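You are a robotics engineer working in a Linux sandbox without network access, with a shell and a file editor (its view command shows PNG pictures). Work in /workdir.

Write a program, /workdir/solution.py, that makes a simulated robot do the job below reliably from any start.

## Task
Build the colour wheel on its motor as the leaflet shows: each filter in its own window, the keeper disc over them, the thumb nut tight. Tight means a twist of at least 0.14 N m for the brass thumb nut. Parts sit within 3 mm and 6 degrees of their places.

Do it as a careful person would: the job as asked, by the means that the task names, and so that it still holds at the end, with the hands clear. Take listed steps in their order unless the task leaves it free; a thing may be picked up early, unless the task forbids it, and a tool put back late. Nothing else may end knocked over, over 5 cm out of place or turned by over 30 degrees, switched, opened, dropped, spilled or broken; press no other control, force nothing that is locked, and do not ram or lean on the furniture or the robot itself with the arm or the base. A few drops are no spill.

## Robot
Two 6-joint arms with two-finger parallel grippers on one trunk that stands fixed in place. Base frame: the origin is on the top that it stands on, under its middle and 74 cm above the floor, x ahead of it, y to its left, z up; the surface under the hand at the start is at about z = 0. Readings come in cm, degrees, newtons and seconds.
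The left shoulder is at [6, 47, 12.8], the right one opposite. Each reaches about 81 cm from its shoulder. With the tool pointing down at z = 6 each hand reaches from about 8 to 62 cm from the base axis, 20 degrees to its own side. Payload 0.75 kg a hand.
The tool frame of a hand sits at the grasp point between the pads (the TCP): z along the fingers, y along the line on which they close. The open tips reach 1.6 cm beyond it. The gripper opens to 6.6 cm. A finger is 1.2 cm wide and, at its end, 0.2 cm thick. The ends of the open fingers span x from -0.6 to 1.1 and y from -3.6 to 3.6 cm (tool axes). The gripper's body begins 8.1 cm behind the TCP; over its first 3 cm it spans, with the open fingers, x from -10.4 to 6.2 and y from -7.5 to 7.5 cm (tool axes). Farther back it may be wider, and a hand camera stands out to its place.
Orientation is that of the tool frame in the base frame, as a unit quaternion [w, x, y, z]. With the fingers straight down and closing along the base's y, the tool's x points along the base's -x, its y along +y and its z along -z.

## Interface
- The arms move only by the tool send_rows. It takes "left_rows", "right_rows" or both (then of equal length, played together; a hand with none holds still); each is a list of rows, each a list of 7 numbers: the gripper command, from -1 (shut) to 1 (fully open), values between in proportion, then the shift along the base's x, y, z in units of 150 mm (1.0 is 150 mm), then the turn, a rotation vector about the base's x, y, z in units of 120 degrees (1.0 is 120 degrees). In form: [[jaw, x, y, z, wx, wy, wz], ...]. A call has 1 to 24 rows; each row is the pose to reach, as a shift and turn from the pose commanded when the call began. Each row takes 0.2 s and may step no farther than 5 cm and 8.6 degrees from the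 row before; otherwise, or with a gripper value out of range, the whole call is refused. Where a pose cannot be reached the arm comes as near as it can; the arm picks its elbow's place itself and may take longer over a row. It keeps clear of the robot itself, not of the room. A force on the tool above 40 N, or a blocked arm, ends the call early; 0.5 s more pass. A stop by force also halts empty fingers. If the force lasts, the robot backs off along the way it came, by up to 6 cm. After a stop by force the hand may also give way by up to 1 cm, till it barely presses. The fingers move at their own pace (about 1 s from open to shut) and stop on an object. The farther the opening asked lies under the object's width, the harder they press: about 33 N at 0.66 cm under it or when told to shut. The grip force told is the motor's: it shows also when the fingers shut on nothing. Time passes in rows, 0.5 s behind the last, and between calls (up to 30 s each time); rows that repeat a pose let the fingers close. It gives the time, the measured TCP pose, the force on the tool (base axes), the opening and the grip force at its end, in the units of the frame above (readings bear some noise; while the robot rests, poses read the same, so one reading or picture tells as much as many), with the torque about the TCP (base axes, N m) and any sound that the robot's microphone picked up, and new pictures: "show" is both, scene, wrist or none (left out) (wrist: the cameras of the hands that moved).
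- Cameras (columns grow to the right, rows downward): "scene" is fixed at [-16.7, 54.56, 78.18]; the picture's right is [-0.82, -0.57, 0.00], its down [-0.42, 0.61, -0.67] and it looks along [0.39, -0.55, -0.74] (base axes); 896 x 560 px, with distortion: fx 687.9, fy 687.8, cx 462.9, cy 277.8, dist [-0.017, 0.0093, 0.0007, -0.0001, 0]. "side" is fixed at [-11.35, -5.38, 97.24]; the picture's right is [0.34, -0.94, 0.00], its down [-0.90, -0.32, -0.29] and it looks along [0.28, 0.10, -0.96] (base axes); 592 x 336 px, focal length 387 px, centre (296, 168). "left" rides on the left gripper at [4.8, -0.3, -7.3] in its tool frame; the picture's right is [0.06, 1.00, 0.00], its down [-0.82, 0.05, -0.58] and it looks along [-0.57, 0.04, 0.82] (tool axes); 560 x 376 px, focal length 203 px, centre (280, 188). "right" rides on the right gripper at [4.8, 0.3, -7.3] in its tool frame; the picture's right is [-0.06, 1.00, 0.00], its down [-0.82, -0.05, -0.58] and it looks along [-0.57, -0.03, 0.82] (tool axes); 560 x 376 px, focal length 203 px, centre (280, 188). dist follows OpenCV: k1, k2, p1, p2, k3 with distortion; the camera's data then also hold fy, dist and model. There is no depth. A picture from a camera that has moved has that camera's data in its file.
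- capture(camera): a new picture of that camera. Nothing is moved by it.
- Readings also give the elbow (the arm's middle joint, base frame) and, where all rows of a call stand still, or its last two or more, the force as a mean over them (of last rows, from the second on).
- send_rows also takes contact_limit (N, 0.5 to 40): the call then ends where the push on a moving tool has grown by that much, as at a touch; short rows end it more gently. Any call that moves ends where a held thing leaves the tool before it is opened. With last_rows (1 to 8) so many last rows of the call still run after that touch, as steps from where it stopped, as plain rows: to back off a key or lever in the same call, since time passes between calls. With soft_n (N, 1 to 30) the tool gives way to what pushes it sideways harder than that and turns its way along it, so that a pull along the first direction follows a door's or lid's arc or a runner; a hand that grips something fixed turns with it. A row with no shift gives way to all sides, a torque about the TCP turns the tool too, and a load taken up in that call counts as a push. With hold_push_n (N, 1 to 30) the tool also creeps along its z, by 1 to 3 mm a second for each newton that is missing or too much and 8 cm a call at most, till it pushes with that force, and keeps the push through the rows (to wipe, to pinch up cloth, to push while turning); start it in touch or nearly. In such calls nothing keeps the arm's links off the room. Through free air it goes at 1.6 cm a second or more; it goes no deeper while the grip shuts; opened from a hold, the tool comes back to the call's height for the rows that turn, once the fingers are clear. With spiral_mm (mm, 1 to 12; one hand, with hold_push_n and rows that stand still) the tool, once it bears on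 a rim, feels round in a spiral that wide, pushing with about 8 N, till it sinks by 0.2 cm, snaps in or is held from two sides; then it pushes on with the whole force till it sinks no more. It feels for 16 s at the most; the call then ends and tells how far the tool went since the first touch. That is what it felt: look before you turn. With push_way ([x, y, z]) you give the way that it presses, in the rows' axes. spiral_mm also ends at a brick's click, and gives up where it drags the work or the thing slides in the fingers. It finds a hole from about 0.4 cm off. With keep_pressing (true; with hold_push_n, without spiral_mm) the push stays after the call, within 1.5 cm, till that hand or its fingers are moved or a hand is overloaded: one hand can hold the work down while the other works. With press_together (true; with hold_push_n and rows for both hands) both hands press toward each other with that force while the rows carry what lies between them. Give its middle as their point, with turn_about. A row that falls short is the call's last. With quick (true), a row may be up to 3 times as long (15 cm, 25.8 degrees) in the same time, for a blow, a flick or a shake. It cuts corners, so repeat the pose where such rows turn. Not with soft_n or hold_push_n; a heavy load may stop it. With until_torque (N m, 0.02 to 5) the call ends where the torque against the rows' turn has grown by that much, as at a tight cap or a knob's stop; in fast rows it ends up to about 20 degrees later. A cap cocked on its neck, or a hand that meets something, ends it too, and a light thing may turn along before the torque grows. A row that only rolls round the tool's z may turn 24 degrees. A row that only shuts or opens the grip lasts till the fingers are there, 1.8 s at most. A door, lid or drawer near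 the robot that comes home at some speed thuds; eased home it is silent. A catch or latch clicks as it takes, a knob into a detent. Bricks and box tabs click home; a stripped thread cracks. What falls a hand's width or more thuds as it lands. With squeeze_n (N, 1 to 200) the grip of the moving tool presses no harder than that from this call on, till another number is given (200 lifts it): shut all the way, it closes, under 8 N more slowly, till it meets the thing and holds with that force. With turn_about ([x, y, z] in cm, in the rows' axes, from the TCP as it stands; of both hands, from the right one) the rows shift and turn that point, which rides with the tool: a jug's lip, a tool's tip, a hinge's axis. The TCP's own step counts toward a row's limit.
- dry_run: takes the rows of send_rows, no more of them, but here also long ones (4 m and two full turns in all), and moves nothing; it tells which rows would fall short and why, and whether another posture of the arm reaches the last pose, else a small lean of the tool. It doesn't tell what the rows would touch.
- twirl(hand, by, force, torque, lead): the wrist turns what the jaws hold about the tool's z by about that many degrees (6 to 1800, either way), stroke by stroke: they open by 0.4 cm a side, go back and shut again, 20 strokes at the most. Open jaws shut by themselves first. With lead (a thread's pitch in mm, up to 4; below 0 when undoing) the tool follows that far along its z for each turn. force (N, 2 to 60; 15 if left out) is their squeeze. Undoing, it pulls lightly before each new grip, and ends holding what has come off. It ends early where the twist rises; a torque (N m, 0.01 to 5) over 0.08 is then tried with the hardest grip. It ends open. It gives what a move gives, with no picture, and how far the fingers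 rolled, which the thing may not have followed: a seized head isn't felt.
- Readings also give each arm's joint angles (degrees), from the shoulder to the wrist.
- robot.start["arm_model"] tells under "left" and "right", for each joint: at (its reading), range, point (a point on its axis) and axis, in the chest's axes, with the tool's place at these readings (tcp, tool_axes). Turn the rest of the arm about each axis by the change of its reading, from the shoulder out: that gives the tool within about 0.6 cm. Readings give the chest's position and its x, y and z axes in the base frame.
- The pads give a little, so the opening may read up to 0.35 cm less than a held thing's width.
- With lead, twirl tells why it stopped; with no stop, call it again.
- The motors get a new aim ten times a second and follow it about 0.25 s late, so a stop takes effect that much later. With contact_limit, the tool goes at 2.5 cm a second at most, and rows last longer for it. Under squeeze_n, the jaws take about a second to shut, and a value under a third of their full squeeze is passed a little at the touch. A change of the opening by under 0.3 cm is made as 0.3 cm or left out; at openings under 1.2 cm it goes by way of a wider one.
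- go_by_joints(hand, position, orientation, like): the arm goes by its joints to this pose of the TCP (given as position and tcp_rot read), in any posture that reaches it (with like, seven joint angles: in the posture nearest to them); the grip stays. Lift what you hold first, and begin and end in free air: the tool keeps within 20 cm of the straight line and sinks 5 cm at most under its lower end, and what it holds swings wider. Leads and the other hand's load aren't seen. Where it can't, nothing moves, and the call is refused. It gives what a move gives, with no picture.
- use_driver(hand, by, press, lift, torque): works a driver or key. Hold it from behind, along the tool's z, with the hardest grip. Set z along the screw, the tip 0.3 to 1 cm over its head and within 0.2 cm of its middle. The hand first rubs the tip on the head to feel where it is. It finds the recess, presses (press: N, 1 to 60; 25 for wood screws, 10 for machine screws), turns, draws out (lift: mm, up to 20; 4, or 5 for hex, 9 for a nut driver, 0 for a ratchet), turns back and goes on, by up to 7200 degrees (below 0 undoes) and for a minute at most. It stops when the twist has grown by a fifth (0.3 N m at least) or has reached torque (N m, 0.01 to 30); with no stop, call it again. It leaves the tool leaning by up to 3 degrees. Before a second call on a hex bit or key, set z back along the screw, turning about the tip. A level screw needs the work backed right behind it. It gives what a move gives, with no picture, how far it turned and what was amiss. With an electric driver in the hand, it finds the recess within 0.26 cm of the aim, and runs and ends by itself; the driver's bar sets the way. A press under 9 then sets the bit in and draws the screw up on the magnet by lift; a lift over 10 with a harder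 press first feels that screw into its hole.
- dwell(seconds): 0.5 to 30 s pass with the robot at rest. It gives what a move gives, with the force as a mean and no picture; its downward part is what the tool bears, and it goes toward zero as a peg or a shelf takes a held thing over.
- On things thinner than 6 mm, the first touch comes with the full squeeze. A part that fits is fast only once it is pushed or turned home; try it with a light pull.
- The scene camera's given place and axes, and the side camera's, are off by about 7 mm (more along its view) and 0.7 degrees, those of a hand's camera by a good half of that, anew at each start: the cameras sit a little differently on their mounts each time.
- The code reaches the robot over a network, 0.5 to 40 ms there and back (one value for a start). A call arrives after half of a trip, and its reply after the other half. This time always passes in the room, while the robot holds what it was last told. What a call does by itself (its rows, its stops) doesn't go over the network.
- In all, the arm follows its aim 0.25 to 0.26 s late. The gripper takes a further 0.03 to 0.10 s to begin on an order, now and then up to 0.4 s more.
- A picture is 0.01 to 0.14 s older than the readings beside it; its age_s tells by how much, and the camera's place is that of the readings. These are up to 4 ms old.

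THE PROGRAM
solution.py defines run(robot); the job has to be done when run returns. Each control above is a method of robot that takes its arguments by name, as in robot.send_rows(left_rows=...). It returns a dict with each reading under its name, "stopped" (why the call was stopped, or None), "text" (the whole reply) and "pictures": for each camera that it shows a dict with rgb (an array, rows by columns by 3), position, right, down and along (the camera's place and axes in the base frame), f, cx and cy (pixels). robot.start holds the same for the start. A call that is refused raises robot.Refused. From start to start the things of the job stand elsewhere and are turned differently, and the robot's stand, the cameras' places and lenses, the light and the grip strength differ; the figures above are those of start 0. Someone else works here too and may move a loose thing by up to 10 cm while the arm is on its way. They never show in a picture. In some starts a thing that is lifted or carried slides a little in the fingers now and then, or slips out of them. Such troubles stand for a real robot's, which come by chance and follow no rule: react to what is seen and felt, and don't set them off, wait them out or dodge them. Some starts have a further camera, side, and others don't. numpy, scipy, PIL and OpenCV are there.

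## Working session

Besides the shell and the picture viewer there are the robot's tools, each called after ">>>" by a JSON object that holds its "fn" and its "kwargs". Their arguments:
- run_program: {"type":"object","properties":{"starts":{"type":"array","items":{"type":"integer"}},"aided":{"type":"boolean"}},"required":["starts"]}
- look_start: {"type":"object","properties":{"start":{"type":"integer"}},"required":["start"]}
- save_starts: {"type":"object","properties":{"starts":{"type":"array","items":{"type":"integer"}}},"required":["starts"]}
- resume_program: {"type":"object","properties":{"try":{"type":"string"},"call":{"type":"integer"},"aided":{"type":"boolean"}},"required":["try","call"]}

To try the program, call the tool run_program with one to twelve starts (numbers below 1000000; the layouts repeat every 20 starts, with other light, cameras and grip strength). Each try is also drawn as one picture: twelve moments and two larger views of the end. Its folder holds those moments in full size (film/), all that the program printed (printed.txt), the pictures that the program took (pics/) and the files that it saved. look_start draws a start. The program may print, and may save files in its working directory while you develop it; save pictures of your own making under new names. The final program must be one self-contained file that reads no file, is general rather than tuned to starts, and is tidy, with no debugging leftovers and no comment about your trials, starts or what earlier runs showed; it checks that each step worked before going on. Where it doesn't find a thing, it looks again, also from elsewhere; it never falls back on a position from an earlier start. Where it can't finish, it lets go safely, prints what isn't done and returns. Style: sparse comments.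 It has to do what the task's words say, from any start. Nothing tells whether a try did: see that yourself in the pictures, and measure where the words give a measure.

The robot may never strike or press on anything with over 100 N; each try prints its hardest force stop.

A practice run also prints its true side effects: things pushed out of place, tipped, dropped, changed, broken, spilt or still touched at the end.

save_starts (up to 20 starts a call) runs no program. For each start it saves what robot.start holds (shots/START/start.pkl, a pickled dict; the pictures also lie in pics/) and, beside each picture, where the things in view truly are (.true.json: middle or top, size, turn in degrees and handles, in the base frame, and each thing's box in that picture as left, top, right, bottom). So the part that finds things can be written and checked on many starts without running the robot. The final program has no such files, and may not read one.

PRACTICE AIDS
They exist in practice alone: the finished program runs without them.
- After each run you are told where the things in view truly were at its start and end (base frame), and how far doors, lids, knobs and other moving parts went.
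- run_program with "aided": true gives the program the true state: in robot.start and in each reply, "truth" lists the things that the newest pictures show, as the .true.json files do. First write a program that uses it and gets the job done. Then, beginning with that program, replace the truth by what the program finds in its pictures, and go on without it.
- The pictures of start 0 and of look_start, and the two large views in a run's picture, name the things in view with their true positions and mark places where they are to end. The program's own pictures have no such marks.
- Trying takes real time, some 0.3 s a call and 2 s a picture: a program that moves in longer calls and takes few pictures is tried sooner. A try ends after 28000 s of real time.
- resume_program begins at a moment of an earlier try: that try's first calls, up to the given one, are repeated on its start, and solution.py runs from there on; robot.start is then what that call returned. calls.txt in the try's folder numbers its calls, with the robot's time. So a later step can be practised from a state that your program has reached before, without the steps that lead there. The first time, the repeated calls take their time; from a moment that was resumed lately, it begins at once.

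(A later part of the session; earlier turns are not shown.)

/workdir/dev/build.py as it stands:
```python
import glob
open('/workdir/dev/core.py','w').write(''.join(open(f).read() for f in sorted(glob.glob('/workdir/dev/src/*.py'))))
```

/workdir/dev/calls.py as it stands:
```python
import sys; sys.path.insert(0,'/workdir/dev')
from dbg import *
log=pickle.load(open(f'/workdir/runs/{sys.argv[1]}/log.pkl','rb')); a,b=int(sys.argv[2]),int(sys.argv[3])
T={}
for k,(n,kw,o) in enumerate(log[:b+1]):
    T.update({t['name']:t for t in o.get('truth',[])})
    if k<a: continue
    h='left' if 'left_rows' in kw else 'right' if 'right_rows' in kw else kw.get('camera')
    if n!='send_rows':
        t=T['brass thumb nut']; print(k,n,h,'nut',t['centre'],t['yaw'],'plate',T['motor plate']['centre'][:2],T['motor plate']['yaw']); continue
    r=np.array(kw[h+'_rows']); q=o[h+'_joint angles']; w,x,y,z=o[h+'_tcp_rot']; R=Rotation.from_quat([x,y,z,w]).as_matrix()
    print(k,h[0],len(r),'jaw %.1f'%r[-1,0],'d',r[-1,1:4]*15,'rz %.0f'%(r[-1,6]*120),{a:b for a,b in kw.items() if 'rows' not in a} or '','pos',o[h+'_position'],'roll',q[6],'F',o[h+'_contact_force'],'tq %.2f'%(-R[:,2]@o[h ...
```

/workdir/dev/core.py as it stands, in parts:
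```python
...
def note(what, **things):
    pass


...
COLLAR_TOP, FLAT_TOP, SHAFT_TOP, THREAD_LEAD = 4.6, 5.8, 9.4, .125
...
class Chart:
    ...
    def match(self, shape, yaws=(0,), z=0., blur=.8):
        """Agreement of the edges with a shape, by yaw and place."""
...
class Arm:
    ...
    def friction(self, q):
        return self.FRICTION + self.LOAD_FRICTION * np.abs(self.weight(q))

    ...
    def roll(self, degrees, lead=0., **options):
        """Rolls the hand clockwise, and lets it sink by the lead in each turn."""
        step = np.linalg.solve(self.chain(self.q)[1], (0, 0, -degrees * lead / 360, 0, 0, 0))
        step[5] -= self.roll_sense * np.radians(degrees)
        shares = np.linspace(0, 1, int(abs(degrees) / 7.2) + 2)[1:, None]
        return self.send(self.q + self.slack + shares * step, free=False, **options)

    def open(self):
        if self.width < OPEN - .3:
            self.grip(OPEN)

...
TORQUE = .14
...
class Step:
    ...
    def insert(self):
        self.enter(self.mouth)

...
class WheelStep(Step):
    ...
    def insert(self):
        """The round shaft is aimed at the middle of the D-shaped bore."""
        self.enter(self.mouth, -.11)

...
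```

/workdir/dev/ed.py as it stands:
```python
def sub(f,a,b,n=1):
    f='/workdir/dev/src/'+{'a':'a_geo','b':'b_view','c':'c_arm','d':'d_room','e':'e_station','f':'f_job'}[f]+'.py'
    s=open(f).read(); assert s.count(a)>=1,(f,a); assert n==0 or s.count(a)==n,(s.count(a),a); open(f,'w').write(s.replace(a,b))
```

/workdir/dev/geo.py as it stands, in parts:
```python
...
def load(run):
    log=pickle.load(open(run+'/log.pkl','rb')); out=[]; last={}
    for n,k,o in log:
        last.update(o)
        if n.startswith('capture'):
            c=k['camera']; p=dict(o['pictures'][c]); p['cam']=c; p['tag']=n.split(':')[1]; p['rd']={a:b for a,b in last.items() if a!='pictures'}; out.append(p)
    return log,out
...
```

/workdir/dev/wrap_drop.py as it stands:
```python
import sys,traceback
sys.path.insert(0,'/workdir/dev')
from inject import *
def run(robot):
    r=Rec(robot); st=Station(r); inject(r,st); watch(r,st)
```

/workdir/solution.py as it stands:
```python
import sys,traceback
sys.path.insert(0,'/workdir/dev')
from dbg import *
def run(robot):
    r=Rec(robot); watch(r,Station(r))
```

>>> {"fn": "run_program", "kwargs": {"starts": [130,131,132,133,134,135,136,137,138,139], "aided": true}}

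```text
start 130: the program ran to its end; ended at 710 s after 457 calls; force stops 0; side effects: none; picture: runs/032_start130/film.png
truly, at the start (base frame, cm): filter wheel middle [21.8, 25.8, 1.0], turned -59.0 degrees; red filter middle [39.0, -20.5, 0.9], turned 29.0 degrees; green filter middle [31.4, -12.6, 0.9], turned -112.0 degrees; blue filter middle [26.7, -22.8, 0.9], turned 70.0 degrees; yellow filter middle [12.6, -14.9, 0.9], turned -157.0 degrees; purple filter middle [42.3, -6.0, 0.9], turned -10.0 degrees; orange filter middle [51.9, -24.4, 0.9], turned 102.0 degrees; teal filter middle [44.7, -31.1, 0.9], turned 53.0 degrees; pink filter middle [50.4, -16.3, 0.9], turned 150.0 degrees; keeper disc middle [44.6, 19.2, 0.7], turned 149.0 degrees; brass thumb nut middle [40.8, 6.1, 0.8], turned -24.0 degrees; motor plate middle [26.0, 0.0, 4.7], turned -90.0 degrees; colour wheel leaflet middle [65.3, -2.4, 13.3], turned -90.0 degrees
truly, at the end (base frame, cm): filter wheel middle [26.0, 0.0, 5.6], turned -92.0 degrees; red filter middle [21.6, -3.4, 5.6], turned 102.0 degrees; green filter middle [24.8, -5.5, 5.6], turned -112.0 degrees; blue filter middle [28.5, -5.0, 5.6], turned 82.0 degrees; yellow filter middle [31.1, -2.2, 5.6], turned -162.0 degrees; purple filter middle [31.3, 1.7, 5.6], turned 68.0 degrees; orange filter middle [28.9, 4.7, 5.6], turned -111.0 degrees; teal filter middle [25.2, 5.5, 5.6], turned -158.0 degrees; pink filter middle [21.9, 3.7, 5.6], turned 132.0 degrees; keeper disc middle [26.0, 0.0, 7.3], turned 98.0 degrees; brass thumb nut middle [26.0, 0.0, 8.7], turned -44.0 degrees; motor plate middle [26.0, 0.0, 4.7], turned -90.0 degrees
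   STOP 440 send_rows stopped in row 20 (left hand): the torque grew by the amount asked; the commanded pose is now the measured one
The colour wheel is built and its nut is tight.
calls 458 cpu 63

start 131: the program ran to its end; ended at 765 s after 511 calls; force stops 0; side effects: none; picture: runs/032_start131/film.png
truly, at the start (base frame, cm): filter wheel middle [25.2, 34.8, 1.0], turned -107.0 degrees; red filter middle [33.4, -16.7, 0.9], turned 70.0 degrees; green filter middle [23.4, -30.7, 0.9], turned 14.0 degrees; blue filter middle [29.2, -24.9, 0.9], turned 179.0 degrees; yellow filter middle [44.4, 7.1, 0.9], turned -69.0 degrees; purple filter middle [41.2, -12.5, 0.9], turned -101.0 degrees; orange filter middle [48.9, -25.9, 0.9], turned -131.0 degrees; teal filter middle [37.8, -30.7, 0.9], turned 7.0 degrees; pink filter middle [49.1, -6.4, 0.9], turned 74.0 degrees; keeper disc middle [50.2, 16.8, 0.7], turned 15.0 degrees; brass thumb nut middle [15.9, -10.5, 0.8], turned -30.0 degrees; motor plate middle [31.0, 5.0, 4.7], turned -90.0 degrees; colour wheel leaflet middle [69.1, 5.7, 13.3], turned -91.0 degrees
truly, at the end (base frame, cm): filter wheel middle [31.0, 5.0, 5.6], turned -91.0 degrees; red filter middle [26.7, 1.6, 5.6], turned 130.0 degrees; green filter middle [29.9, -0.4, 5.6], turned 17.0 degrees; blue filter middle [33.7, 0.2, 5.6], turned -137.0 degrees; yellow filter middle [36.2, 3.1, 5.6], turned -77.0 degrees; purple filter middle [36.3, 6.9, 5.6], turned -57.0 degrees; orange filter middle [33.8, 9.8, 5.6], turned -132.0 degrees; teal filter middle [30.1, 10.5, 5.6], turned 0.0 degrees; pink filter middle [26.8, 8.7, 5.6], turned 105.0 degrees; keeper disc middle [31.0, 5.0, 7.3], turned -44.0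 degrees; brass thumb nut middle [31.0, 5.0, 8.7], turned -23.0 degrees; motor plate middle [31.0, 5.0, 4.7], turned -90.0 degrees
   STOP 496 send_rows stopped in row 5 (left hand): the torque grew by the amount asked; the commanded pose is now the measured one
The colour wheel is built and its nut is tight.
calls 512 cpu 67

start 132: the program ran to its end; ended at 741 s after 479 calls; force stops 0; side effects: none; picture: runs/032_start132/film.png
truly, at the start (base frame, cm): filter wheel middle [29.7, 26.9, 1.0], turned -169.0 degrees; red filter middle [29.4, -13.5, 0.9], turned 10.0 degrees; green filter middle [42.7, -12.9, 0.9], turned 34.0 degrees; blue filter middle [45.5, 17.5, 0.9], turned 52.0 degrees; yellow filter middle [30.6, -21.5, 0.9], turned 17.0 degrees; purple filter middle [52.2, -30.4, 0.9], turned -172.0 degrees; orange filter middle [45.4, 1.7, 0.9], turned 121.0 degrees; teal filter middle [11.3, -23.5, 0.9], turned -9.0 degrees; pink filter middle [31.4, -28.1, 0.9], turned -143.0 degrees; keeper disc middle [47.7, 29.3, 0.7], turned 132.0 degrees; brass thumb nut middle [39.5, -20.8, 0.8], turned -128.0 degrees; motor plate middle [31.0, 5.0, 4.7], turned -90.0 degrees; colour wheel leaflet middle [65.3, -1.5, 13.3], turned -88.0 degrees
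truly, at the end (base frame, cm): filter wheel middle [31.0, 5.0, 5.6], turned -89.0 degrees; red filter middle [26.7, 1.3, 5.6], turned 67.0 degrees; green filter middle [30.1, -0.5, 5.6], turned 40.0 degrees; blue filter middle [33.9, 0.2, 5.6], turned 3.0 degrees; yellow filter middle [36.3, 3.2, 5.6], turned 28.0 degrees; purple filter middle [36.2, 7.0, 5.6], turned -97.0 degrees; orange filter middle [33.8, 9.9, 5.6], turned 123.0 degrees; teal filter middle [29.9, 10.6, 5.6], turned 44.0 degrees; pink filter middle [26.7, 8.6, 5.6], turned -111.0 degrees; keeper disc middle [31.0, 5.0, 7.3], turned 99.0 degrees; brass thumb nut middle [31.0, 5.0, 8.7], turned -34.0 degrees; motor plate middle [31.0, 5.0, 4.7], turned -90.0 degrees
   STOP 462 send_rows stopped in row 19 (left hand): the torque grew by the amount asked; the commanded pose is now the measured one
The colour wheel is built and its nut is tight.
calls 480 cpu 64

start 133: the program ran to its end; ended at 747 s after 467 calls; force stops 0; side effects: none; picture: runs/032_start133/film.png
truly, at the start (base frame, cm): filter wheel middle [20.0, 23.8, 1.0], turned 2.0 degrees; red filter middle [34.3, -24.7, 0.9], turned 65.0 degrees; green filter middle [50.9, -17.6, 0.9], turned -140.0 degrees; blue filter middle [21.1, -35.2, 0.9], turned 67.0 degrees; yellow filter middle [18.1, -9.4, 0.9], turned 163.0 degrees; purple filter middle [49.0, -11.2, 0.9], turned 117.0 degrees; orange filter middle [41.3, -7.2, 0.9], turned 79.0 degrees; teal filter middle [15.4, -17.8, 0.9], turned -107.0 degrees; pink filter middle [43.2, -23.2, 0.9], turned 85.0 degrees; keeper disc middle [36.8, 27.6, 0.7], turned 77.0 degrees; brass thumb nut middle [7.4, -5.7, 0.8], turned 148.0 degrees; motor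 plate middle [31.0, 5.0, 4.7], turned -90.0 degrees; colour wheel leaflet middle [67.9, -7.2, 13.3], turned -95.0 degrees
truly, at the end (base frame, cm): filter wheel middle [31.0, 5.0, 5.6], turned -90.0 degrees; red filter middle [26.7, 1.4, 5.6], turned 141.0 degrees; green filter middle [30.0, -0.5, 5.6], turned -174.0 degrees; blue filter middle [33.8, 0.2, 5.6], turned -132.0 degrees; yellow filter middle [36.2, 3.1, 5.6], turned -176.0 degrees; purple filter middle [36.2, 6.9, 5.6], turned 160.0 degrees; orange filter middle [33.8, 9.8, 5.6], turned 123.0 degrees; teal filter middle [30.0, 10.4, 5.6], turned -91.0 degrees; pink filter middle [26.7, 8.6, 5.6], turned 118.0 degrees; keeper disc middle [31.0, 5.0, 7.3], turned 62.0 degrees; brass thumb nut middle [31.0, 5.0, 8.7], turned 132.0 degrees; motor plate middle [31.0, 5.0, 4.7], turned -90.0 degrees
   STOP 453 send_rows stopped in row 16 (left hand): the torque grew by the amount asked; the commanded pose is now the measured one
The colour wheel is built and its nut is tight.
calls 468 cpu 70

start 134: the program ran to its end; ended at 772 s after 486 calls; force stops 0; side effects: none; picture: runs/032_start134/film.png
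truly, at the start (base frame, cm): filter wheel middle [12.9, 25.4, 1.0], turned -167.0 degrees; red filter middle [49.5, -6.4, 0.9], turned -156.0 degrees; green filter middle [31.3, -24.9, 0.9], turned -59.0 degrees; blue filter middle [37.7, 18.4, 0.9], turned -143.0 degrees; yellow filter middle [37.7, -10.9, 0.9], turned 34.0 degrees; purple filter middle [49.8, 15.2, 0.9], turned 119.0 degrees; orange filter middle [46.1, -17.3, 0.9], turned -63.0 degrees; teal filter middle [21.9, -6.8, 0.9], turned -7.0 degrees; pink filter middle [38.1, -31.1, 0.9], turned -69.0 degrees; keeper disc middle [30.1, 31.1, 0.7], turned -103.0 degrees; brass thumb nut middle [8.2, -14.3, 0.8], turned -130.0 degrees; motor plate middle [31.0, 5.0, 4.7], turned -90.0 degrees; colour wheel leaflet middle [66.2, -3.9, 13.3], turned -84.0 degrees
truly, at the end (base frame, cm): filter wheel middle [30.9, 5.1, 5.6], turned -89.0 degrees; red filter middle [26.7, 1.5, 5.6], turned -63.0 degrees; green filter middle [30.0, -0.4, 5.6], turned -51.0 degrees; blue filter middle [33.7, 0.4, 5.6], turned 155.0 degrees; yellow filter middle [36.1, 3.3, 5.6], turned 50.0 degrees; purple filter middle [36.1, 7.1, 5.6], turned 153.0 degrees; orange filter middle [33.6, 10.0, 5.6], turned -70.0 degrees; teal filter middle [29.8, 10.7, 5.6], turned 57.0 degrees; pink filter middle [26.6, 8.7, 5.6], turned -21.0 degrees; keeper disc middle [30.9, 5.2, 7.3], turned -149.0 degrees; brass thumb nut middle [30.9, 5.1, 8.7], turned -45.0 degrees; motor plate middle [30.9, 5.1, 4.7], turned -90.0 degrees
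   STOP 469 send_rows stopped in row 20 (left hand): the torque grew by the amount asked; the commanded pose is now the measured one
The colour wheel is built and its nut is tight.
calls 487 cpu 67

start 135: the program ran to its end; ended at 798 s after 499 calls; force stops 0; side effects: none; picture: runs/032_start135/film.png
truly, at the start (base frame, cm): filter wheel middle [23.7, 37.8, 1.0], turned 177.0 degrees; red filter middle [51.2, 11.1, 0.9], turned -28.0 degrees; green filter middle [34.4, -15.1, 0.9], turned -114.0 degrees; blue filter middle [8.8, 5.1, 0.9], turned -73.0 degrees; yellow filter middle [49.4, 1.5, 0.9], turned 52.0 degrees; purple filter middle [36.6, -7.3, 0.9], turned -10.0 degrees; orange filter middle [25.8, -20.3, 0.9], turned -47.0 degrees; teal filter middle [18.2, -9.0, 0.9], turned -101.0 degrees; pink filter middle [36.8, -21.8, 0.9], turned -147.0 degrees; keeper disc middle [43.8, 26.8, 0.7], turned 78.0 degrees; brass thumb nut middle [44.1, -4.3, 0.8], turned 84.0 degrees; motor plate middle [31.0, 10.0, 4.7], turned -90.0 degrees; colour wheel leaflet middle [65.1, 5.9, 13.3], turned -90.0 degrees
truly, at the end (base frame, cm): filter wheel middle [31.0, 10.0, 5.6], turned -91.0 degrees; red filter middle [26.7, 6.5, 5.6], turned 81.0 degrees; green filter middle [29.9, 4.5, 5.6], turned -114.0 degrees; blue filter middle [33.7, 5.1, 5.6], turned -164.0 degrees; yellow filter middle [36.2, 8.0, 5.6], turned 41.0 degrees; purple filter middle [36.2, 11.8, 5.6], turned 5.0 degrees; orange filter middle [33.8, 14.7, 5.6], turned -2.0 degrees; teal filter middle [30.1, 15.5, 5.6], turned -31.0 degrees; pink filter middle [26.7, 13.6, 5.6], turned -106.0 degrees; keeper disc middle [31.0, 10.0, 7.3], turned 54.0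 degrees; brass thumb nut middle [31.0, 10.0, 8.7], turned 98.0 degrees; motor plate middle [31.0, 10.0, 4.7], turned -90.0 degrees
   STOP 483 send_rows stopped in row 20 (left hand): the torque grew by the amount asked; the commanded pose is now the measured one
The colour wheel is built and its nut is tight.
calls 500 cpu 82

start 136: the program ran to its end; ended at 782 s after 485 calls; force stops 0; side effects: none; picture: runs/032_start136/film.png
truly, at the start (base frame, cm): filter wheel middle [13.1, 23.7, 1.0], turned 92.0 degrees; red filter middle [10.8, -26.5, 0.9], turned -160.0 degrees; green filter middle [23.0, -10.7, 0.9], turned -70.0 degrees; blue filter middle [34.2, -8.5, 0.9], turned -144.0 degrees; yellow filter middle [48.2, -15.6, 0.9], turned 42.0 degrees; purple filter middle [50.8, -24.6, 0.9], turned 105.0 degrees; orange filter middle [49.8, 10.6, 0.9], turned -41.0 degrees; teal filter middle [45.0, -5.2, 0.9], turned -3.0 degrees; pink filter middle [9.4, -15.7, 0.9], turned -78.0 degrees; keeper disc middle [43.9, 32.7, 0.7], turned 50.0 degrees; brass thumb nut middle [12.1, 4.2, 0.8], turned 27.0 degrees; motor plate middle [31.0, 5.0, 4.7], turned -90.0 degrees; colour wheel leaflet middle [68.1, 4.7, 13.3], turned -92.0 degrees
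truly, at the end (base frame, cm): filter wheel middle [31.0, 5.0, 5.6], turned -92.0 degrees; red filter middle [26.6, 1.5, 5.6], turned -126.0 degrees; green filter middle [29.8, -0.5, 5.6], turned -84.0 degrees; blue filter middle [33.6, 0.1, 5.6], turned -113.0 degrees; yellow filter middle [36.2, 2.9, 5.6], turned 66.0 degrees; purple filter middle [36.4, 6.7, 5.6], turned 168.0 degrees; orange filter middle [33.9, 9.7, 5.6], turned 9.0 degrees; teal filter middle [30.2, 10.5, 5.6], turned 8.0 degrees; pink filter middle [26.9, 8.7, 5.6], turned -53.0 degrees; keeper disc middle [31.0, 5.0, 7.3], turned 1.0 degrees; brass thumb nut middle [31.0, 5.0, 8.7], turned 120.0 degrees; motor plate middle [31.0, 5.0, 4.7], turned -90.0 degrees
orange: the orange is not where it was
   at 229 true [50.58 20.48  0.9 ] tilt 0
   STOP 470 send_rows stopped in row 17 (left hand): the torque grew by the amount asked; the commanded pose is now the measured one
The colour wheel is built and its nut is tight.
calls 486 cpu 80

start 137: the program ran to its end; ended at 885 s after 566 calls; force stops 0; side effects: none; picture: runs/032_start137/film.png
truly, at the start (base frame, cm): filter wheel middle [7.6, 22.9, 1.0], turned 76.0 degrees; red filter middle [31.8, -13.5, 0.9], turned -119.0 degrees; green filter middle [46.0, -18.9, 0.9], turned -151.0 degrees; blue filter middle [7.0, -18.4, 0.9], turned 7.0 degrees; yellow filter middle [22.4, -16.7, 0.9], turned -165.0 degrees; purple filter middle [41.2, 9.6, 0.9], turned -105.0 degrees; orange filter middle [37.9, -19.6, 0.9], turned -145.0 degrees; teal filter middle [-0.3, -22.3, 0.9], turned 103.0 degrees; pink filter middle [25.2, -25.7, 0.9], turned 138.0 degrees; keeper disc middle [24.3, 17.2, 0.7],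 turned -90.0 degrees; brass thumb nut middle [28.8, -37.9, 0.8], turned -100.0 degrees; motor plate middle [26.0, 0.0, 4.7], turned -90.0 degrees; colour wheel leaflet middle [56.8, 10.1, 13.3], turned -96.0 degrees
truly, at the end (base frame, cm): filter wheel middle [26.1, -0.2, 5.6], turned -94.0 degrees; red filter middle [21.6, -3.5, 5.6], turned -57.0 degrees; green filter middle [24.8, -5.6, 5.6], turned -80.0 degrees; blue filter middle [28.6, -5.1, 5.6], turned 28.0 degrees; yellow filter middle [31.2, -2.4, 5.6], turned -172.0 degrees; purple filter middle [31.4, 1.4, 5.6], turned -63.0 degrees; orange filter middle [29.2, 4.5, 5.6], turned -172.0 degrees; teal filter middle [25.5, 5.4, 5.6], turned 75.0 degrees; pink filter middle [22.0, 3.7, 5.6], turned 155.0 degrees; keeper disc middle [26.1, -0.1, 7.3], turned -88.0 degrees; brass thumb nut middle [26.1, -0.1, 8.7], turned -24.0 degrees; motor plate middle [26.1, -0.1, 4.7], turned -91.0 degrees
   STOP 432 send_rows stopped in row 15 (right hand): the torque grew by the amount asked; the commanded pose is now the measured one
   STOP 457 send_rows stopped in row 7 (right hand): the torque grew by the amount asked; the commanded pose is now the measured one
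   STOP 459 send_rows stopped in row 1 (right hand): the held thing left the tool; the commanded pose is now the measured one
nut: stopped in row 1 (right hand): the held thing left the tool; the commanded pose is now the measured one
   at 459 true [26.28  1.36  8.7 ] tilt 0
   STOP 488 send_rows stopped in row 3 (left hand): the torque grew by the amount asked; the commanded pose is now the measured one
   STOP 512 send_rows stopped in row 2 (left hand): the torque grew by the amount asked; the commanded pose is now the measured one
nut: the nut is not where it was left
   at 529 true [26.28  1.36  8.7 ] tilt 0
   STOP 557 send_rows stopped in row 3 (left hand): the torque grew by the amount asked; the commanded pose is now the measured one
The colour wheel is built and its nut is tight.
calls 567 cpu 85

start 138: the program ran to its end; ended at 697 s after 445 calls; force stops 0; side effects: none; picture: runs/032_start138/film.png
truly, at the start (base frame, cm): filter wheel middle [10.6, 27.6, 1.0], turned 152.0 degrees; red filter middle [18.2, -36.2, 0.9], turned -115.0 degrees; green filter middle [14.4, -25.2, 0.9], turned 174.0 degrees; blue filter middle [9.8, -19.3, 0.9], turned 82.0 degrees; yellow filter middle [35.5, -34.9, 0.9], turned 22.0 degrees; purple filter middle [14.0, 11.3, 0.9], turned 176.0 degrees; orange filter middle [26.7, -24.3, 0.9], turned 78.0 degrees; teal filter middle [8.2, -29.6, 0.9], turned -137.0 degrees; pink filter middle [34.1, -18.4, 0.9], turned 89.0 degrees; keeper disc middle [37.9, -8.7, 0.7], turned -66.0 degrees; brass thumb nut middle [41.4, -28.6, 0.8], turned -127.0 degrees; colour wheel leaflet middle [57.3, -18.0, 13.3], turned -96.0 degrees; motor plate middle [21.0, -5.0, 4.7], turned -90.0 degrees
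truly, at the end (base frame, cm): filter wheel middle [21.0, -5.0, 5.6], turned -91.0 degrees; red filter middle [16.7, -8.5, 5.6], turned -148.0 degrees; green filter middle [20.0, -10.4, 5.6], turned 150.0 degrees; blue filter middle [23.7, -9.8, 5.6], turned 84.0 degrees; yellow filter middle [26.2, -7.0, 5.6], turned 76.0 degrees; purple filter middle [26.3, -3.2, 5.6], turned -171.0 degrees; orange filter middle [23.9, -0.2, 5.6], turned 56.0 degrees; teal filter middle [20.1, 0.6, 5.6], turned -154.0 degrees; pink filter middle [16.7, -1.4, 5.6], turned 114.0 degrees; keeper disc middle [21.0, -5.0, 7.3], turned -4.0 degrees; brass thumb nut middle [21.0, -5.0, 8.7], turned -132.0 degrees; motor plate middle [21.0, -5.0, 4.7], turned -90.0 degrees; colour wheel leaflet middle [57.3, -18.0, 13.3], turned -96.0 degrees
   STOP 428 send_rows stopped in row 19 (right hand): the torque grew by the amount asked; the commanded pose is now the measured one
The colour wheel is built and its nut is tight.
calls 446 cpu 62

start 139: the program ran to its end; ended at 784 s after 503 calls; force stops 0; side effects: none; picture: runs/032_start139/film.png
truly, at the start (base frame, cm): filter wheel middle [8.2, 26.3, 1.0], turned 136.0 degrees; red filter middle [26.9, -30.5, 0.9], turned 180.0 degrees; green filter middle [5.6, -23.9, 0.9], turned -53.0 degrees; blue filter middle [27.4, 18.0, 0.9], turned -176.0 degrees; yellow filter middle [28.8, -10.1, 0.9], turned -115.0 degrees; purple filter middle [30.8, -16.2, 0.9], turned -136.0 degrees; orange filter middle [32.6, 24.8, 0.9], turned 174.0 degrees; teal filter middle [2.2, 10.2, 0.9], turned 26.0 degrees; pink filter middle [15.6, -10.3, 0.9], turned -56.0 degrees; keeper disc middle [34.3, 4.6, 0.7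], turned -76.0 degrees; brass thumb nut middle [38.5, -7.7, 0.8], turned -135.0 degrees; colour wheel leaflet middle [52.5, -0.4, 13.3], turned -92.0 degrees; motor plate middle [16.0, 5.0, 4.7], turned -90.0 degrees
truly, at the end (base frame, cm): filter wheel middle [16.0, 5.0, 5.6], turned -88.0 degrees; red filter middle [11.9, 1.3, 5.6], turned 147.0 degrees; green filter middle [15.2, -0.5, 5.6], turned -142.0 degrees; blue filter middle [18.9, 0.3, 5.6], turned 145.0 degrees; yellow filter middle [21.3, 3.3, 5.6], turned -97.0 degrees; purple filter middle [21.2, 7.1, 5.6], turned -99.0 degrees; orange filter middle [18.6, 9.9, 5.6], turned 162.0 degrees; teal filter middle [14.8, 10.4, 5.6], turned -49.0 degrees; pink filter middle [11.6, 8.4, 5.6], turned -2.0 degrees; keeper disc middle [16.0, 5.0, 7.3], turned -93.0 degrees; brass thumb nut middle [16.0, 5.0, 8.7], turned -133.0 degrees; motor plate middle [16.0, 5.0, 4.7], turned -90.0 degrees
   STOP 484 send_rows stopped in row 8 (right hand): the torque grew by the amount asked; the commanded pose is now the measured one
The colour wheel is built and its nut is tight.
calls 504 cpu 70
```

```bash
cd /workdir; grep -n "nut\|stroke\|regrip\|cinch" runs/032_start137/notes.txt | tail -52 | cut -c1-210; python dev/ins.py 032 2>&1 | tail -6
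```

```text
216:[328] held nut: share 0.87 n 68 at [26.04  1.37 11.36] yaw 69.7 tilt 1.0 change=[ 0.02  0.01 -0.03 -0.52  0.36  0.  ] width=2.31 TRUE [26.08  1.35 11.3 ] yaw 69 tilt 0
220:[335] stroke: stopped=0.0 torque=0.05 height=0.71 tips=1.37 crept=0.0
221:[340] turned nut: share 0.82 n 69 at [26.29  1.32  9.57] yaw -0.0 tilt 0.1 expected=[26.29  1.25  8.71] TRUE [26.28  1.36  9.4 ] yaw -87 tilt 0
222:[342] regrip: miss=[0.03 0.01 0.09]
223:[347] stroke: stopped=0.0 torque=0.03 height=0.69 tips=1.52 crept=0.05
224:[352] turned nut: share 0.81 n 68 at [26.3   1.32  9.46] yaw -0.0 tilt 0.1 expected=[26.27  1.38  8.69] TRUE [26.28  1.36  9.3 ] yaw 3 tilt 0
225:[354] regrip: miss=[-0.03 -0.03 -0.07]
226:[359] stroke: stopped=0.0 torque=0.0 height=0.59 tips=1.3 crept=0.02
227:[364] turned nut: share 0.80 n 67 at [26.27  1.32  9.36] yaw -0.0 tilt 0.2 expected=[26.3   1.35  8.59] TRUE [26.28  1.36  9.2 ] yaw 92 tilt 0
228:[367] regrip: miss=[-0.01  0.03 -0.07]
229:[372] stroke: stopped=0.0 torque=0.04 height=0.48 tips=1.11 crept=0.03
230:[377] turned nut: share 0.75 n 63 at [26.27  1.32  9.26] yaw -0.0 tilt 0.1 expected=[26.32  1.34  8.48] TRUE [26.28  1.36  9.1 ] yaw -177 tilt 0
231:[380] regrip: miss=[-0.01  0.01 -0.18]
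232:[385] stroke: stopped=0.0 torque=0.0 height=0.39 tips=0.96 crept=0.07
233:[390] turned nut: share 0.81 n 68 at [26.28  1.31  9.17] yaw -0.0 tilt 0.2 expected=[26.3   1.35  8.39] TRUE [26.28  1.36  9.1 ] yaw -88 tilt 0
234:[391] regrip: miss=[-0.06  0.01 -0.03]
235:[396] stroke: stopped=0.0 torque=0.05 height=0.31 tips=1.08 crept=0.0
236:[401] turned nut: share 0.79 n 66 at [26.3   1.3   9.05] yaw -0.0 tilt 0.2 expected=[26.33  1.34  8.31] TRUE [26.28  1.36  9.  ] yaw 3 tilt 0
237:[405] regrip: miss=[-0.01  0.05 -0.01]
238:[410] stroke: stopped=0.0 torque=0.02 height=0.18 tips=0.98 crept=0.0
239:[415] turned nut: share 0.81 n 68 at [26.31  1.31  8.97] yaw 0.0 tilt 0.3 expected=[26.35  1.37  8.18] TRUE [26.28  1.36  8.9 ] yaw 93 tilt 0
240:[416] regrip: miss=[-0.06 -0.05 -0.03]
241:[421] stroke: stopped=0.0 torque=0.04 height=0.1 tips=0.85 crept=0.03
242:[426] turned nut: share 0.70 n 59 at [26.3   1.33  8.89] yaw -0.0 tilt 0.2 expected=[26.31  1.34  8.1 ] TRUE [26.28  1.36  8.8 ] yaw -179 tilt 0
243:[428] regrip: miss=[ 0.04  0.03 -0.04]
244:[432] stroke: stopped=1.0 torque=-0.12 height=0.08 tips=0.86 crept=0.0
245:[445] cinch: torques=[0.   0.02 0.11 0.09 0.16 0.16 0.16 0.24 0.23 0.26 0.27 0.27 0.18] friction=0.04
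246:[449] turned nut: share 0.76 n 64 at [26.32  1.36  8.91] yaw -0.0 tilt 0.1 expected=[26.3   1.31  8.06] TRUE [26.28  1.36  8.7 ] yaw 71 tilt 0
247:[453] regrip: miss=[-0.   -0.01 -0.14]
248:[457] stroke: stopped=1.0 torque=-0.06 height=0.12 tips=0.8 crept=0.0
249:[459] trouble nut:  TRUE [26.28  1.36  8.7 ] yaw 72 tilt 0
251:[469] rummage nut: share 0.59 n 152 at [26.35  1.18  8.9 ] yaw 0.0 tilt 1.9 overlap=0.72 unrest=-0.3 TRUE [26.28  1.36  8.7 ] yaw 72 tilt 0
253:[476] rummage nut: share 0.61 n 310 at [26.34  1.19  8.89] yaw 0.0 tilt 1.8 overlap=0.75 unrest=-0.29 TRUE [26.28  1.36  8.7 ] yaw 72 tilt 0
254:[476] plan nut: cost=0.71 yaw=262.5 lean=0.0 arm=left spots=0.0
255:[482] locate nut: share 0.75 n 63 at [26.37  1.2   8.82] yaw -0.0 tilt 0.2  TRUE [26.28  1.36  8.7 ] yaw 72 tilt 0
256:[484] locate nut: share 0.79 n 66 at [26.36  1.19  8.85] yaw -0.0 tilt 0.9  TRUE [26.28  1.36  8.7 ] yaw 72 tilt 0
258:[488] stroke: stopped=1.0 torque=-0.03 height=0.07 tips=0.62 crept=0.0
259:[501] cinch: torques=[ 0.    0.16  0.27  0.26  0.24  0.19  0.18  0.14  0.11  0.09 -0.02 -0.   -0.07] friction=0.1
260:[506] turned nut: share 0.87 n 73 at [26.33  1.27  8.79] yaw 0.0 tilt 0.1 expected=[26.29  1.07  8.08] TRUE [26.28  1.36  8.7 ] yaw 69 tilt 0
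261:[508] regrip: miss=[0.01 0.01 0.03]
262:[512] stroke: stopped=1.0 torque=0.07 height=-0.02 tips=0.78 crept=0.0
263:[525] cinch: torques=[ 0.    0.13  0.21  0.21  0.18  0.12 -0.08 -0.19 -0.14 -0.05 -0.08 -0.04  0.03] friction=0.1
264:[529] turned nut: share 0.46 n 39 at [26.25  0.76  8.38] yaw 0.0 tilt 0.2 expected=[25.9   0.62  7.99] TRUE [26.28  1.36  8.7 ] yaw 69 tilt 0
265:[529] trouble nut:  TRUE [26.28  1.36  8.7 ] yaw 69 tilt 0
267:[539] rummage nut: share 0.66 n 170 at [26.34  1.21  8.87] yaw 3.9 tilt 2.2 overlap=0.71 unrest=-0.25 TRUE [26.28  1.36  8.7 ] yaw 69 tilt 0
269:[546] rummage nut: share 0.68 n 346 at [26.34  1.22  8.85] yaw 2.3 tilt 2.1 overlap=0.69 unrest=-0.24 TRUE [26.28  1.36  8.7 ] yaw 69 tilt 0
270:[546] plan nut: cost=0.82 yaw=352.5 lean=0.0 arm=left spots=0.0
271:[548] locate nut: share 0.73 n 61 at [26.2   1.26  9.19] yaw 2.3 tilt 2.6  TRUE [26.28  1.36  8.7 ] yaw 69 tilt 0
272:[550] locate nut: share 0.81 n 67 at [26.38  1.23  8.85] yaw 2.3 tilt 1.0  TRUE [26.28  1.36  8.7 ] yaw 69 tilt 0
274:[557] stroke: stopped=1.0 torque=0.05 height=0.02 tips=0.54 crept=0.0
275:[560] cinch: torques=[0.   0.36 0.31] friction=0.1
277:[564] check nut: share 0.84 n 70 at [26.33  1.26  8.95] yaw -0.4 tilt 2.3 off=[-0.01 -0.    0.2 ] TRUE [26.28  1.36  8.7 ] yaw 69 tilt 0
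103 attempts; first ok 0.7625 later ok 0.8260869565217391
[(1, 61), (2, 16), (3, 2), (4, 1)]
{'blue': (10, np.float64(0.7)), 'green': (10, np.float64(0.8)), 'orange': (10, np.float64(0.9)), 'pink': (10, np.float64(1.0)), 'purple': (10, np.float64(0.7)), 'red': (10, np.float64(0.7)), 'teal': (10, np.float64(0.7)), 'yellow': (10, np.float64(0.6))}
{'l': (20, np.float64(0.75)), 'r': (60, np.float64(0.77))}
{-24.0: (1, np.float64(0.0)), -18.0: (1, np.float64(1.0)), -12.0: (2, np.float64(1.0)), -6.0: (3, np.float64(1.0)), 0.0: (41, np.float64(0.73)), 6.0: (8, np.float64(0.75)), 12.0: (9, np.float64(0.78)), 18.0: (4, np.float64(1.0)), 24.0: (11, np.float64(0.73))}
```

```bash
cd /workdir; python dev/calls.py 032_start137 420 462 | cut -c1-220
```

```text
420 r 20 jaw -1.0 d [ 0.01  0.03 -0.03] rz -143 {'until_torque': 0.1} pos [25.78, 0.68, 10.15] roll -4.3 F [0.9, 2.5, 9.8] tq 0.02 w 2.31 31.1 
421 r 19 jaw -1.0 d [ 0.   -0.02 -0.07] rz -136 {'until_torque': 0.1} pos [25.78, 0.52, 10.04] roll 132.1 F [-4.4, -10.3, 3.6] tq 0.04 w 2.31 31.3 
422 r 1 jaw -1.0 d [0.09 0.02 1.2 ] rz 0  pos [25.78, 0.52, 10.05] roll 132.2 F [2.7, 6.8, 2.0] tq 0.00 w 2.31 30.6 
423 r 2 jaw 0.2 d [0. 0. 0.] rz 0  pos [25.81, 0.51, 10.06] roll 132.2 F [-0.8, -2.9, -2.6] tq -0.03 w 3.81 0.1 
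424 r 20 jaw 0.2 d [-0.01  0.02  0.02] rz 143  pos [25.66, 0.59, 10.01] roll -11.2 F [3.5, 9.2, 1.5] tq 0.02 w 3.81 0.1 
425 r 19 jaw 0.2 d [-0.01 -0.02 -0.02] rz 136  pos [25.69, 0.41, 9.93] roll -147.3 F [2.6, 5.9, 0.8] tq 0.01 w 3.81 0.1 
426 capture right nut [26.0, 0.0, 8.8] 89.0 plate [26.0, 0.0] -90.0
427 r 1 jaw 0.2 d [ 0.01  0.15 -0.42] rz -0  pos [25.77, 0.45, 10.09] roll -146.7 F [-4.1, -11.6, -1.7] tq -0.02 w 3.81 0.1 
428 r 1 jaw 0.2 d [-0.03  0.13  0.64] rz -0  pos [25.8, 0.62, 10.11] roll -146.7 F [1.6, 1.6, -1.6] tq 0.00 w 3.81 0.0 
429 r 2 jaw -1.0 d [0. 0. 0.] rz 0  pos [25.82, 0.63, 10.12] roll -146.7 F [-0.1, 0.6, 0.7] tq -0.02 w 2.37 31.0 
430 r 1 jaw -1.0 d [ 0.12 -0.03  0.02] rz -0  pos [25.84, 0.64, 10.13] roll -146.7 F [2.8, 6.1, 0.3] tq -0.05 w 2.33 31.3 
431 r 4 jaw -1.0 d [-0.   -0.04 -1.26] rz -0  pos [25.87, 0.65, 10.11] roll -146.7 F [-1.0, -1.3, 8.3] tq -0.01 w 2.33 31.3 
432 r 20 jaw -1.0 d [ 0.01  0.03 -0.03] rz -143 {'until_torque': 0.1} pos [25.8, 0.46, 10.05] roll -44.2 F [-1.5, -3.4, 0.3] tq -0.12 w 2.31 31.1 STOP
433 r 4 jaw -1.0 d [0.08 0.32 0.03] rz -0  pos [25.8, 0.46, 10.05] roll -44.4 F [-0.7, -1.2, 3.6] tq -0.08 w 2.31 31.2 
434 r 1 jaw -1.0 d [ 0.  0. -0.] rz -2  pos [25.8, 0.45, 10.05] roll -44.3 F [-6.4, -14.3, 0.2] tq 0.06 w 2.31 30.7 
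435 r 1 jaw -1.0 d [ 0.  0. -0.] rz -2  pos [25.8, 0.46, 10.05] roll -42.3 F [0.5, 0.2, 4.7] tq 0.15 w 2.31 31.5 
436 r 1 jaw -1.0 d [ 0.  0. -0.] rz -2  pos [25.79, 0.47, 10.04] roll -40.1 F [-0.6, -2.6, 2.9] tq 0.13 w 2.31 31.1 
437 r 1 jaw -1.0 d [ 0.  0. -0.] rz -2  pos [25.79, 0.48, 10.04] roll -38.4 F [1.2, 1.3, 6.0] tq 0.20 w 2.31 31.5 
438 r 1 jaw -1.0 d [ 0.  0. -0.] rz -2  pos [25.78, 0.48, 10.04] roll -36.8 F [-2.9, -4.9, -0.9] tq 0.20 w 2.31 30.7 
439 r 1 jaw -1.0 d [ 0.  0. -0.] rz -2  pos [25.77, 0.49, 10.04] roll -34.6 F [2.1, 5.8, 6.5] tq 0.20 w 2.31 30.8 
440 r 1 jaw -1.0 d [ 0.  0. -0.] rz -2  pos [25.77, 0.49, 10.04] roll -32.7 F [-5.1, -12.9, 0.2] tq 0.28 w 2.31 31.0 
441 r 1 jaw -1.0 d [ 0.  0. -0.] rz -2  pos [25.77, 0.49, 10.04] roll -30.8 F [-4.0, -11.2, 0.0] tq 0.27 w 2.31 31.1 
442 r 1 jaw -1.0 d [ 0.  0. -0.] rz -2  pos [25.76, 0.49, 10.04] roll -29.1 F [-4.3, -11.0, 0.5] tq 0.30 w 2.31 31.4 
443 r 1 jaw -1.0 d [ 0.  0. -0.] rz -2  pos [25.75, 0.5, 10.03] roll -26.7 F [-5.7, -14.5, 0.3] tq 0.31 w 2.31 31.3 
444 r 1 jaw -1.0 d [ 0.  0. -0.] rz -2  pos [25.75, 0.51, 10.03] roll -24.8 F [-4.8, -12.5, 0.1] tq 0.31 w 2.31 30.6 
445 r 1 jaw -1.0 d [ 0.  0. -0.] rz -2  pos [25.75, 0.51, 10.03] roll -22.7 F [-0.7, -4.4, 1.6] tq 0.22 w 2.31 30.5 
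446 r 1 jaw -1.0 d [-0.03  0.1   1.26] rz 3  pos [25.76, 0.54, 10.02] roll -23.0 F [-2.0, -6.4, -11.2] tq -0.06 w 2.31 30.7 
447 r 2 jaw 0.2 d [0. 0. 0.] rz 0  pos [25.87, 0.69, 10.29] roll -23.1 F [1.2, 1.4, -3.4] tq -0.03 w 3.82 0.0 
448 r 18 jaw 0.2 d [-0.01 -0.02 -0.02] rz 124  pos [25.81, 0.83, 11.55] roll -148.5 F [-4.6, -11.5, -1.9] tq -0.02 w 3.82 0.1 
449 capture right nut [26.0, 0.0, 8.7] -21.0 plate [26.0, 0.0] -90.0
450 r 1 jaw 0.2 d [-0.06  0.04 -0.41] rz 1  pos [25.83, 0.93, 11.46] roll -149.2 F [0.6, 3.1, 2.3] tq -0.01 w 3.82 0.1 
451 r 1 jaw 0.2 d [-0.02 -0.27 -1.14] rz -1  pos [26.0, 0.67, 10.32] roll -149.1 F [1.6, 1.9, 3.2] tq 0.00 w 3.82 0.0 
452 r 1 jaw 0.2 d [-0.21 -0.07  0.17] rz -1  pos [25.81, 0.52, 9.93] roll -147.6 F [2.4, 5.7, 2.0] tq 0.01 w 3.82 0.1 
453 r 1 jaw 0.2 d [ 0.06  0.21 -0.05] rz -0  pos [25.78, 0.62, 10.02] roll -147.5 F [-4.0, -8.6, -2.6] tq 0.03 w 3.82 0.2 
454 r 2 jaw -1.0 d [0. 0. 0.] rz -0  pos [25.83, 0.68, 10.04] roll -147.6 F [1.9, 4.7, 3.7] tq 0.10 w 2.43 30.8 
455 r 1 jaw -1.0 d [0.11 0.01 0.11] rz 0  pos [25.83, 0.68, 10.05] roll -147.7 F [0.9, 1.2, -0.3] tq 0.09 w 2.43 30.9 
456 r 4 jaw -1.0 d [-0.02 -0.06 -1.26] rz 0  pos [25.86, 0.7, 10.01] roll -147.8 F [-1.6, -4.8, 12.1] tq 0.18 w 2.43 30.8 
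457 r 20 jaw -1.0 d [ 0.01  0.03 -0.03] rz -144 {'until_torque': 0.1} pos [27.17, 0.4, 10.02] roll -112.2 F [0.7, -5.0, 0.2] tq -0.06 w 1.21 30.5 STOP
458 r 4 jaw -1.0 d [ 0.46 -0.02  0.04] rz -1  pos [27.34, 0.4, 10.1] roll -111.4 F [-4.7, -11.7, 0.2] tq -0.00 w 0.81 31.3 
459 r 1 jaw -1.0 d [-0.  0. -0.] rz -2  pos [27.45, 0.29, 10.15] roll -109.3 F [-0.5, -2.2, -2.1] tq 0.00 w 0.0 23.1 STOP
460 capture scene nut [26.1, -0.1, 8.7] -21.0 plate [26.1, -0.1] -91.0
461 r 5 jaw -1.0 d [0.43 0.02 5.32] rz -1  pos [27.95, 0.45, 14.1] roll -107.8 F [0.8, 1.9, -5.2] tq -0.02 w 0.0 23.1 
462 r 2 jaw 1.0 d [0. 0. 0.] rz -0  pos [27.94, 0.47, 14.28] roll -107.8 F [1.0, 1.5, -4.5] tq -0.02 w 6.6 0.0 
```

```bash
cd /workdir; grep -H "cinch" runs/02[5-9]_*/notes.txt runs/03*/notes.txt | sed -e 's/runs.//' -e 's/_start/ /' -e 's/.notes.txt:/ /' -e 's/cinch: torques=//' -e 's/  */ /g' | cut -c1-150
```

```text
025 52 [544] [0. 0.02 0.14 0.19 0.22 0.24 0.21 0.24 0.26 0.42] friction=0.04
025 54 [580] [0. 0.02 0.15 0.17 0.21 0.2 0.24 0.23 0.22 0.29 0.36] friction=0.05
025 56 [463] [ 0. -0.01 0.2 0.17 0.22 0.23 0.26 0.23 0.24 0.33] friction=0.04
025 57 [565] [0. 0.06 0.17 0.14 0.17 0.2 0.24 0.24 0.25 0.26 0.31] friction=0.04
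025 58 [453] [0. 0.06 0.1 0.13 0.15 0.14 0.2 0.22 0.19 0.2 0.25 0.2 0.31] friction=0.05
025 59 [552] [ 0. -0.03 0.05 -0.05 -0.04 0.01 0.05 0.13 0.17 0.17 0.2 0.21 0.22] friction=0.04
025 59 [592] [ 0. 0.15 0.24 0.21 0.2 0.2 0.13 0.1 0.05 0.09 0.04 -0.01 -0.1 ] friction=0.04
025 59 [610] [0. 0.38 0.35] friction=0.04
026 73 [522] [0. 0.05 0.07 0.13 0.18 0.13 0.21 0.19 0.19 0.19 0.23 0.2 0.36] friction=0.06
026 75 [599] [0. 0.06 0.22 0.17 0.17 0.21 0.23 0.22 0.22 0.26 0.39] friction=0.04
028 108 [509] [ 0. -0.07 0.11 0.19 0.22 0.19 0.23 0.21 0.37] friction=0.07
028 109 [500] [0. 0.04 0.13 0.16 0.2 0.2 0.2 0.21 0.22 0.24 0.19 0.35 0.38] friction=0.04
028 110 [455] [0. 0.01 0.16 0.18 0.18 0.25 0.27 0.24 0.29 0.29] friction=0.04
028 111 [489] [0. 0.07 0.18 0.2 0.21 0.34 0.45] friction=0.07
028 112 [492] [0. 0.1 0.12 0.14 0.17 0.19 0.24 0.21 0.22 0.24 0.25 0.33] friction=0.05
028 113 [556] [0. 0.08 0.18 0.13 0.17 0.15 0.22 0.23 0.22 0.25 0.24 0.26 0.34] friction=0.04
028 114 [760] [0. 0.08 0.09 0.11 0.15 0.17 0.15 0.21 0.15 0.19 0.22 0.24 0.22] friction=0.05
028 114 [777] [0. 0.06 0.23 0.21 0.25 0.33] friction=0.05
028 116 [469] [0. 0.08 0.13 0.13 0.16 0.17 0.19 0.21 0.22 0.25 0.25 0.27 0.36] friction=0.04
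028 117 [460] [0. 0.09 0.14 0.13 0.16 0.17 0.23 0.24 0.23 0.22 0.29 0.37] friction=0.04
028 118 [436] [ 0. -0.05 0.13 0.16 0.17 0.22 0.23 0.2 0.17 0.27 0.33] friction=0.05
028 119 [575] [ 0. 0.08 0.11 0.09 -0.02 -0.03 0.01 0.09 0.17 0.16 0.21 0.2 0.17] friction=0.04
028 119 [601] [ 0. 0.22 0.23 0.25 0.28 0.21 0.16 0.15 0.1 0.04 -0.03 -0. -0.04] friction=0.04
028 119 [618] [0. 0.35 0.35] friction=0.04
030 115 [253] [ 0. -0.06 0.06 0.08 0.13 0.11 0.13 0.16 0.16 0.23 0.18 0.3 0.37] friction=0.07
031 121 [1044] [0. 0.24 0.29 0.42] friction=0.06
032 130 [451] [0. 0.04 0.18 0.17 0.2 0.24 0.22 0.23 0.27 0.25 0.36] friction=0.04
032 131 [505] [ 0. -0.01 0.18 0.23 0.24 0.22 0.24 0.27 0.38] friction=0.04
032 132 [473] [0. 0.02 0.14 0.16 0.17 0.25 0.19 0.26 0.28 0.23 0.35] friction=0.04
032 133 [461] [0. 0.02 0.12 0.19 0.23 0.24 0.3 0.26] friction=0.04
032 134 [480] [0. 0.06 0.16 0.17 0.22 0.2 0.22 0.23 0.25 0.24 0.39] friction=0.04
032 135 [493] [0. 0.02 0.17 0.21 0.21 0.23 0.22 0.18 0.25 0.37] friction=0.04
032 136 [479] [0. 0.01 0.21 0.25 0.21 0.26 0.21 0.25 0.32] friction=0.04
032 137 [445] [0. 0.02 0.11 0.09 0.16 0.16 0.16 0.24 0.23 0.26 0.27 0.27 0.18] friction=0.04
032 137 [501] [ 0. 0.16 0.27 0.26 0.24 0.19 0.18 0.14 0.11 0.09 -0.02 -0. -0.07] friction=0.1
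032 137 [525] [ 0. 0.13 0.21 0.21 0.18 0.12 -0.08 -0.19 -0.14 -0.05 -0.08 -0.04 0.03] friction=0.1
032 137 [560] [0. 0.36 0.31] friction=0.1
032 138 [439] [0. 0.09 0.21 0.15 0.17 0.24 0.25 0.22 0.23 0.29 0.32] friction=0.04
032 139 [496] [0. 0.13 0.17 0.16 0.21 0.23 0.26 0.23 0.24 0.23 0.32 0.36] friction=0.04
```

```bash
cd /workdir/dev; cat > /tmp/e1.py <<'E'
import sys; sys.path.insert(0,'/workdir/dev')
from ed import sub
sub('f','''        """Turns on in small steps; returns the torque reached, less the wrist's friction."""
        torques = [0.]
        while len(torques) < 13 and np.mean(torques[-2:]) < 2 * TORQUE:
            self.arm.roll(2, THREAD_LEAD)
            torques.append(self.arm.torque - friction)
        note('cinch', torques=torques, friction=friction)
        return np.mean(torques[-2:])
''','''        """Turns on in small steps, unless the fingers slip; returns the torque held, less the wrist's friction."""
        torques, held = [0., 0.], 0.
        while len(torques) < 16 and held < 2 * TORQUE and np.mean(torques[-2:]) > held - .08:
            self.arm.roll(2, THREAD_LEAD)
            torques.append(self.arm.torque - friction)
            held = max(held, np.mean(torques[-3:]))
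        note('cinch', torques=torques, friction=friction)
        return held
''')
sub('f','.04, .15)) > TORQUE + .1','.04, .15)) > 1.5 * TORQUE')
E
python /tmp/e1.py && python build.py; cat > t39.py <<'E'
from dbg import *
import glob
from collections import Counter
C=Counter()
for run in sorted(glob.glob('/workdir/runs/032_*')):
    log=pickle.load(open(run+'/log.pkl','rb'))
    for k,(n,kw,o) in enumerate(log):
        for key in o:
            if 'sound' in key or 'heard' in key: C[(key,str(o[key])[:60])]+=1
    if run.endswith('130'): print([k for k in log[-5][2]]); print(log[451][2]['text'][:900])
print(C)
E
python t39.py
```

```text
['stopped', 'text', 'time_s', 'left_position', 'left_tcp_rot', 'left_contact_force', 'left_mean force', 'left_ft_torque', 'left_width', 'left_grasp_force', 'left_joint angles', 'left_elbow', 'right_position', 'right_tcp_rot', 'right_contact_force', 'right_mean force', 'right_ft_torque', 'right_width', 'right_grasp_force', 'right_joint angles', 'right_elbow', "left joints allow a turn about the tool's z of", 'chest position', 'chest axes', 'truth', 'pictures']
time_s: 700.3
left_position: [25.65, -0.32, 10.06]
left_tcp_rot: [0.001, 0.548, 0.836, -0.035]
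left_contact_force: [-5.5, 10.6, -0.6]
left_ft_torque: [-0.12, -0.18, 0.42]
left_width: 2.35
left_grasp_force: 21.8
left_joint angles: [66.2, 31.9, 0.0, 68.0, 3.4, 77.9, -1.0]
left_elbow: [14.39, 27.89, 35.1]
right_position: [25.02, -41.33, 19.9]
right_tcp_rot: [-0.002, -0.12, 0.992, 0.03]
right_contact_force: [0.0, 0.1, 0.3]
right_ft_torque: [0.0, 0.0, 0.01]
right_width: 6.6
right_grasp_force: 0.1
right_joint angles: [13.2, -30.6, 0.0, 124.1, 3.4, 86.5, -0.9]
right_elbow: [-3.9, -49.29, 41.6]
left joints allow a turn about the tool's z of: [170.0, -170.0]
chest position: [-0.0, -0.01, 12.79]
chest axes: [[1.0, 0.0, 0.0], [0.0, 1.0, 0.0], [0.0, 0.0, 1.0]]
Counter()
```

```bash
cd /workdir/dev; cat > t39.py <<'E'
from dbg import *
import glob,re
from collections import Counter
C=Counter()
for run in sorted(glob.glob('/workdir/runs/032_*'))+['/workdir/runs/031_start121']:
    log=pickle.load(open(run+'/log.pkl','rb'))
    for k,(n,kw,o) in enumerate(log):
        for l in o.get('text','').splitlines():
            if not re.match(r'(left|right|chest|time_s)',l): C[re.sub(r'[-\d.]+','#',l)[:70]]+=1
    del log
for a,b in C.most_common(20): print(b,a)
E
python t39.py; cp wrap_drop.py ../solution.py
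```

```text
1434 taken
452 stops so far: #, the hardest at # N
10 stopped in row # (left hand): the torque grew by the amount asked; the
5 stopped in row # (right hand): the torque grew by the amount asked; th
1 stopped in row # (right hand): the held thing left the tool; the comma
1 stopped in row # (right hand): the force on the tool passed its limit 
```

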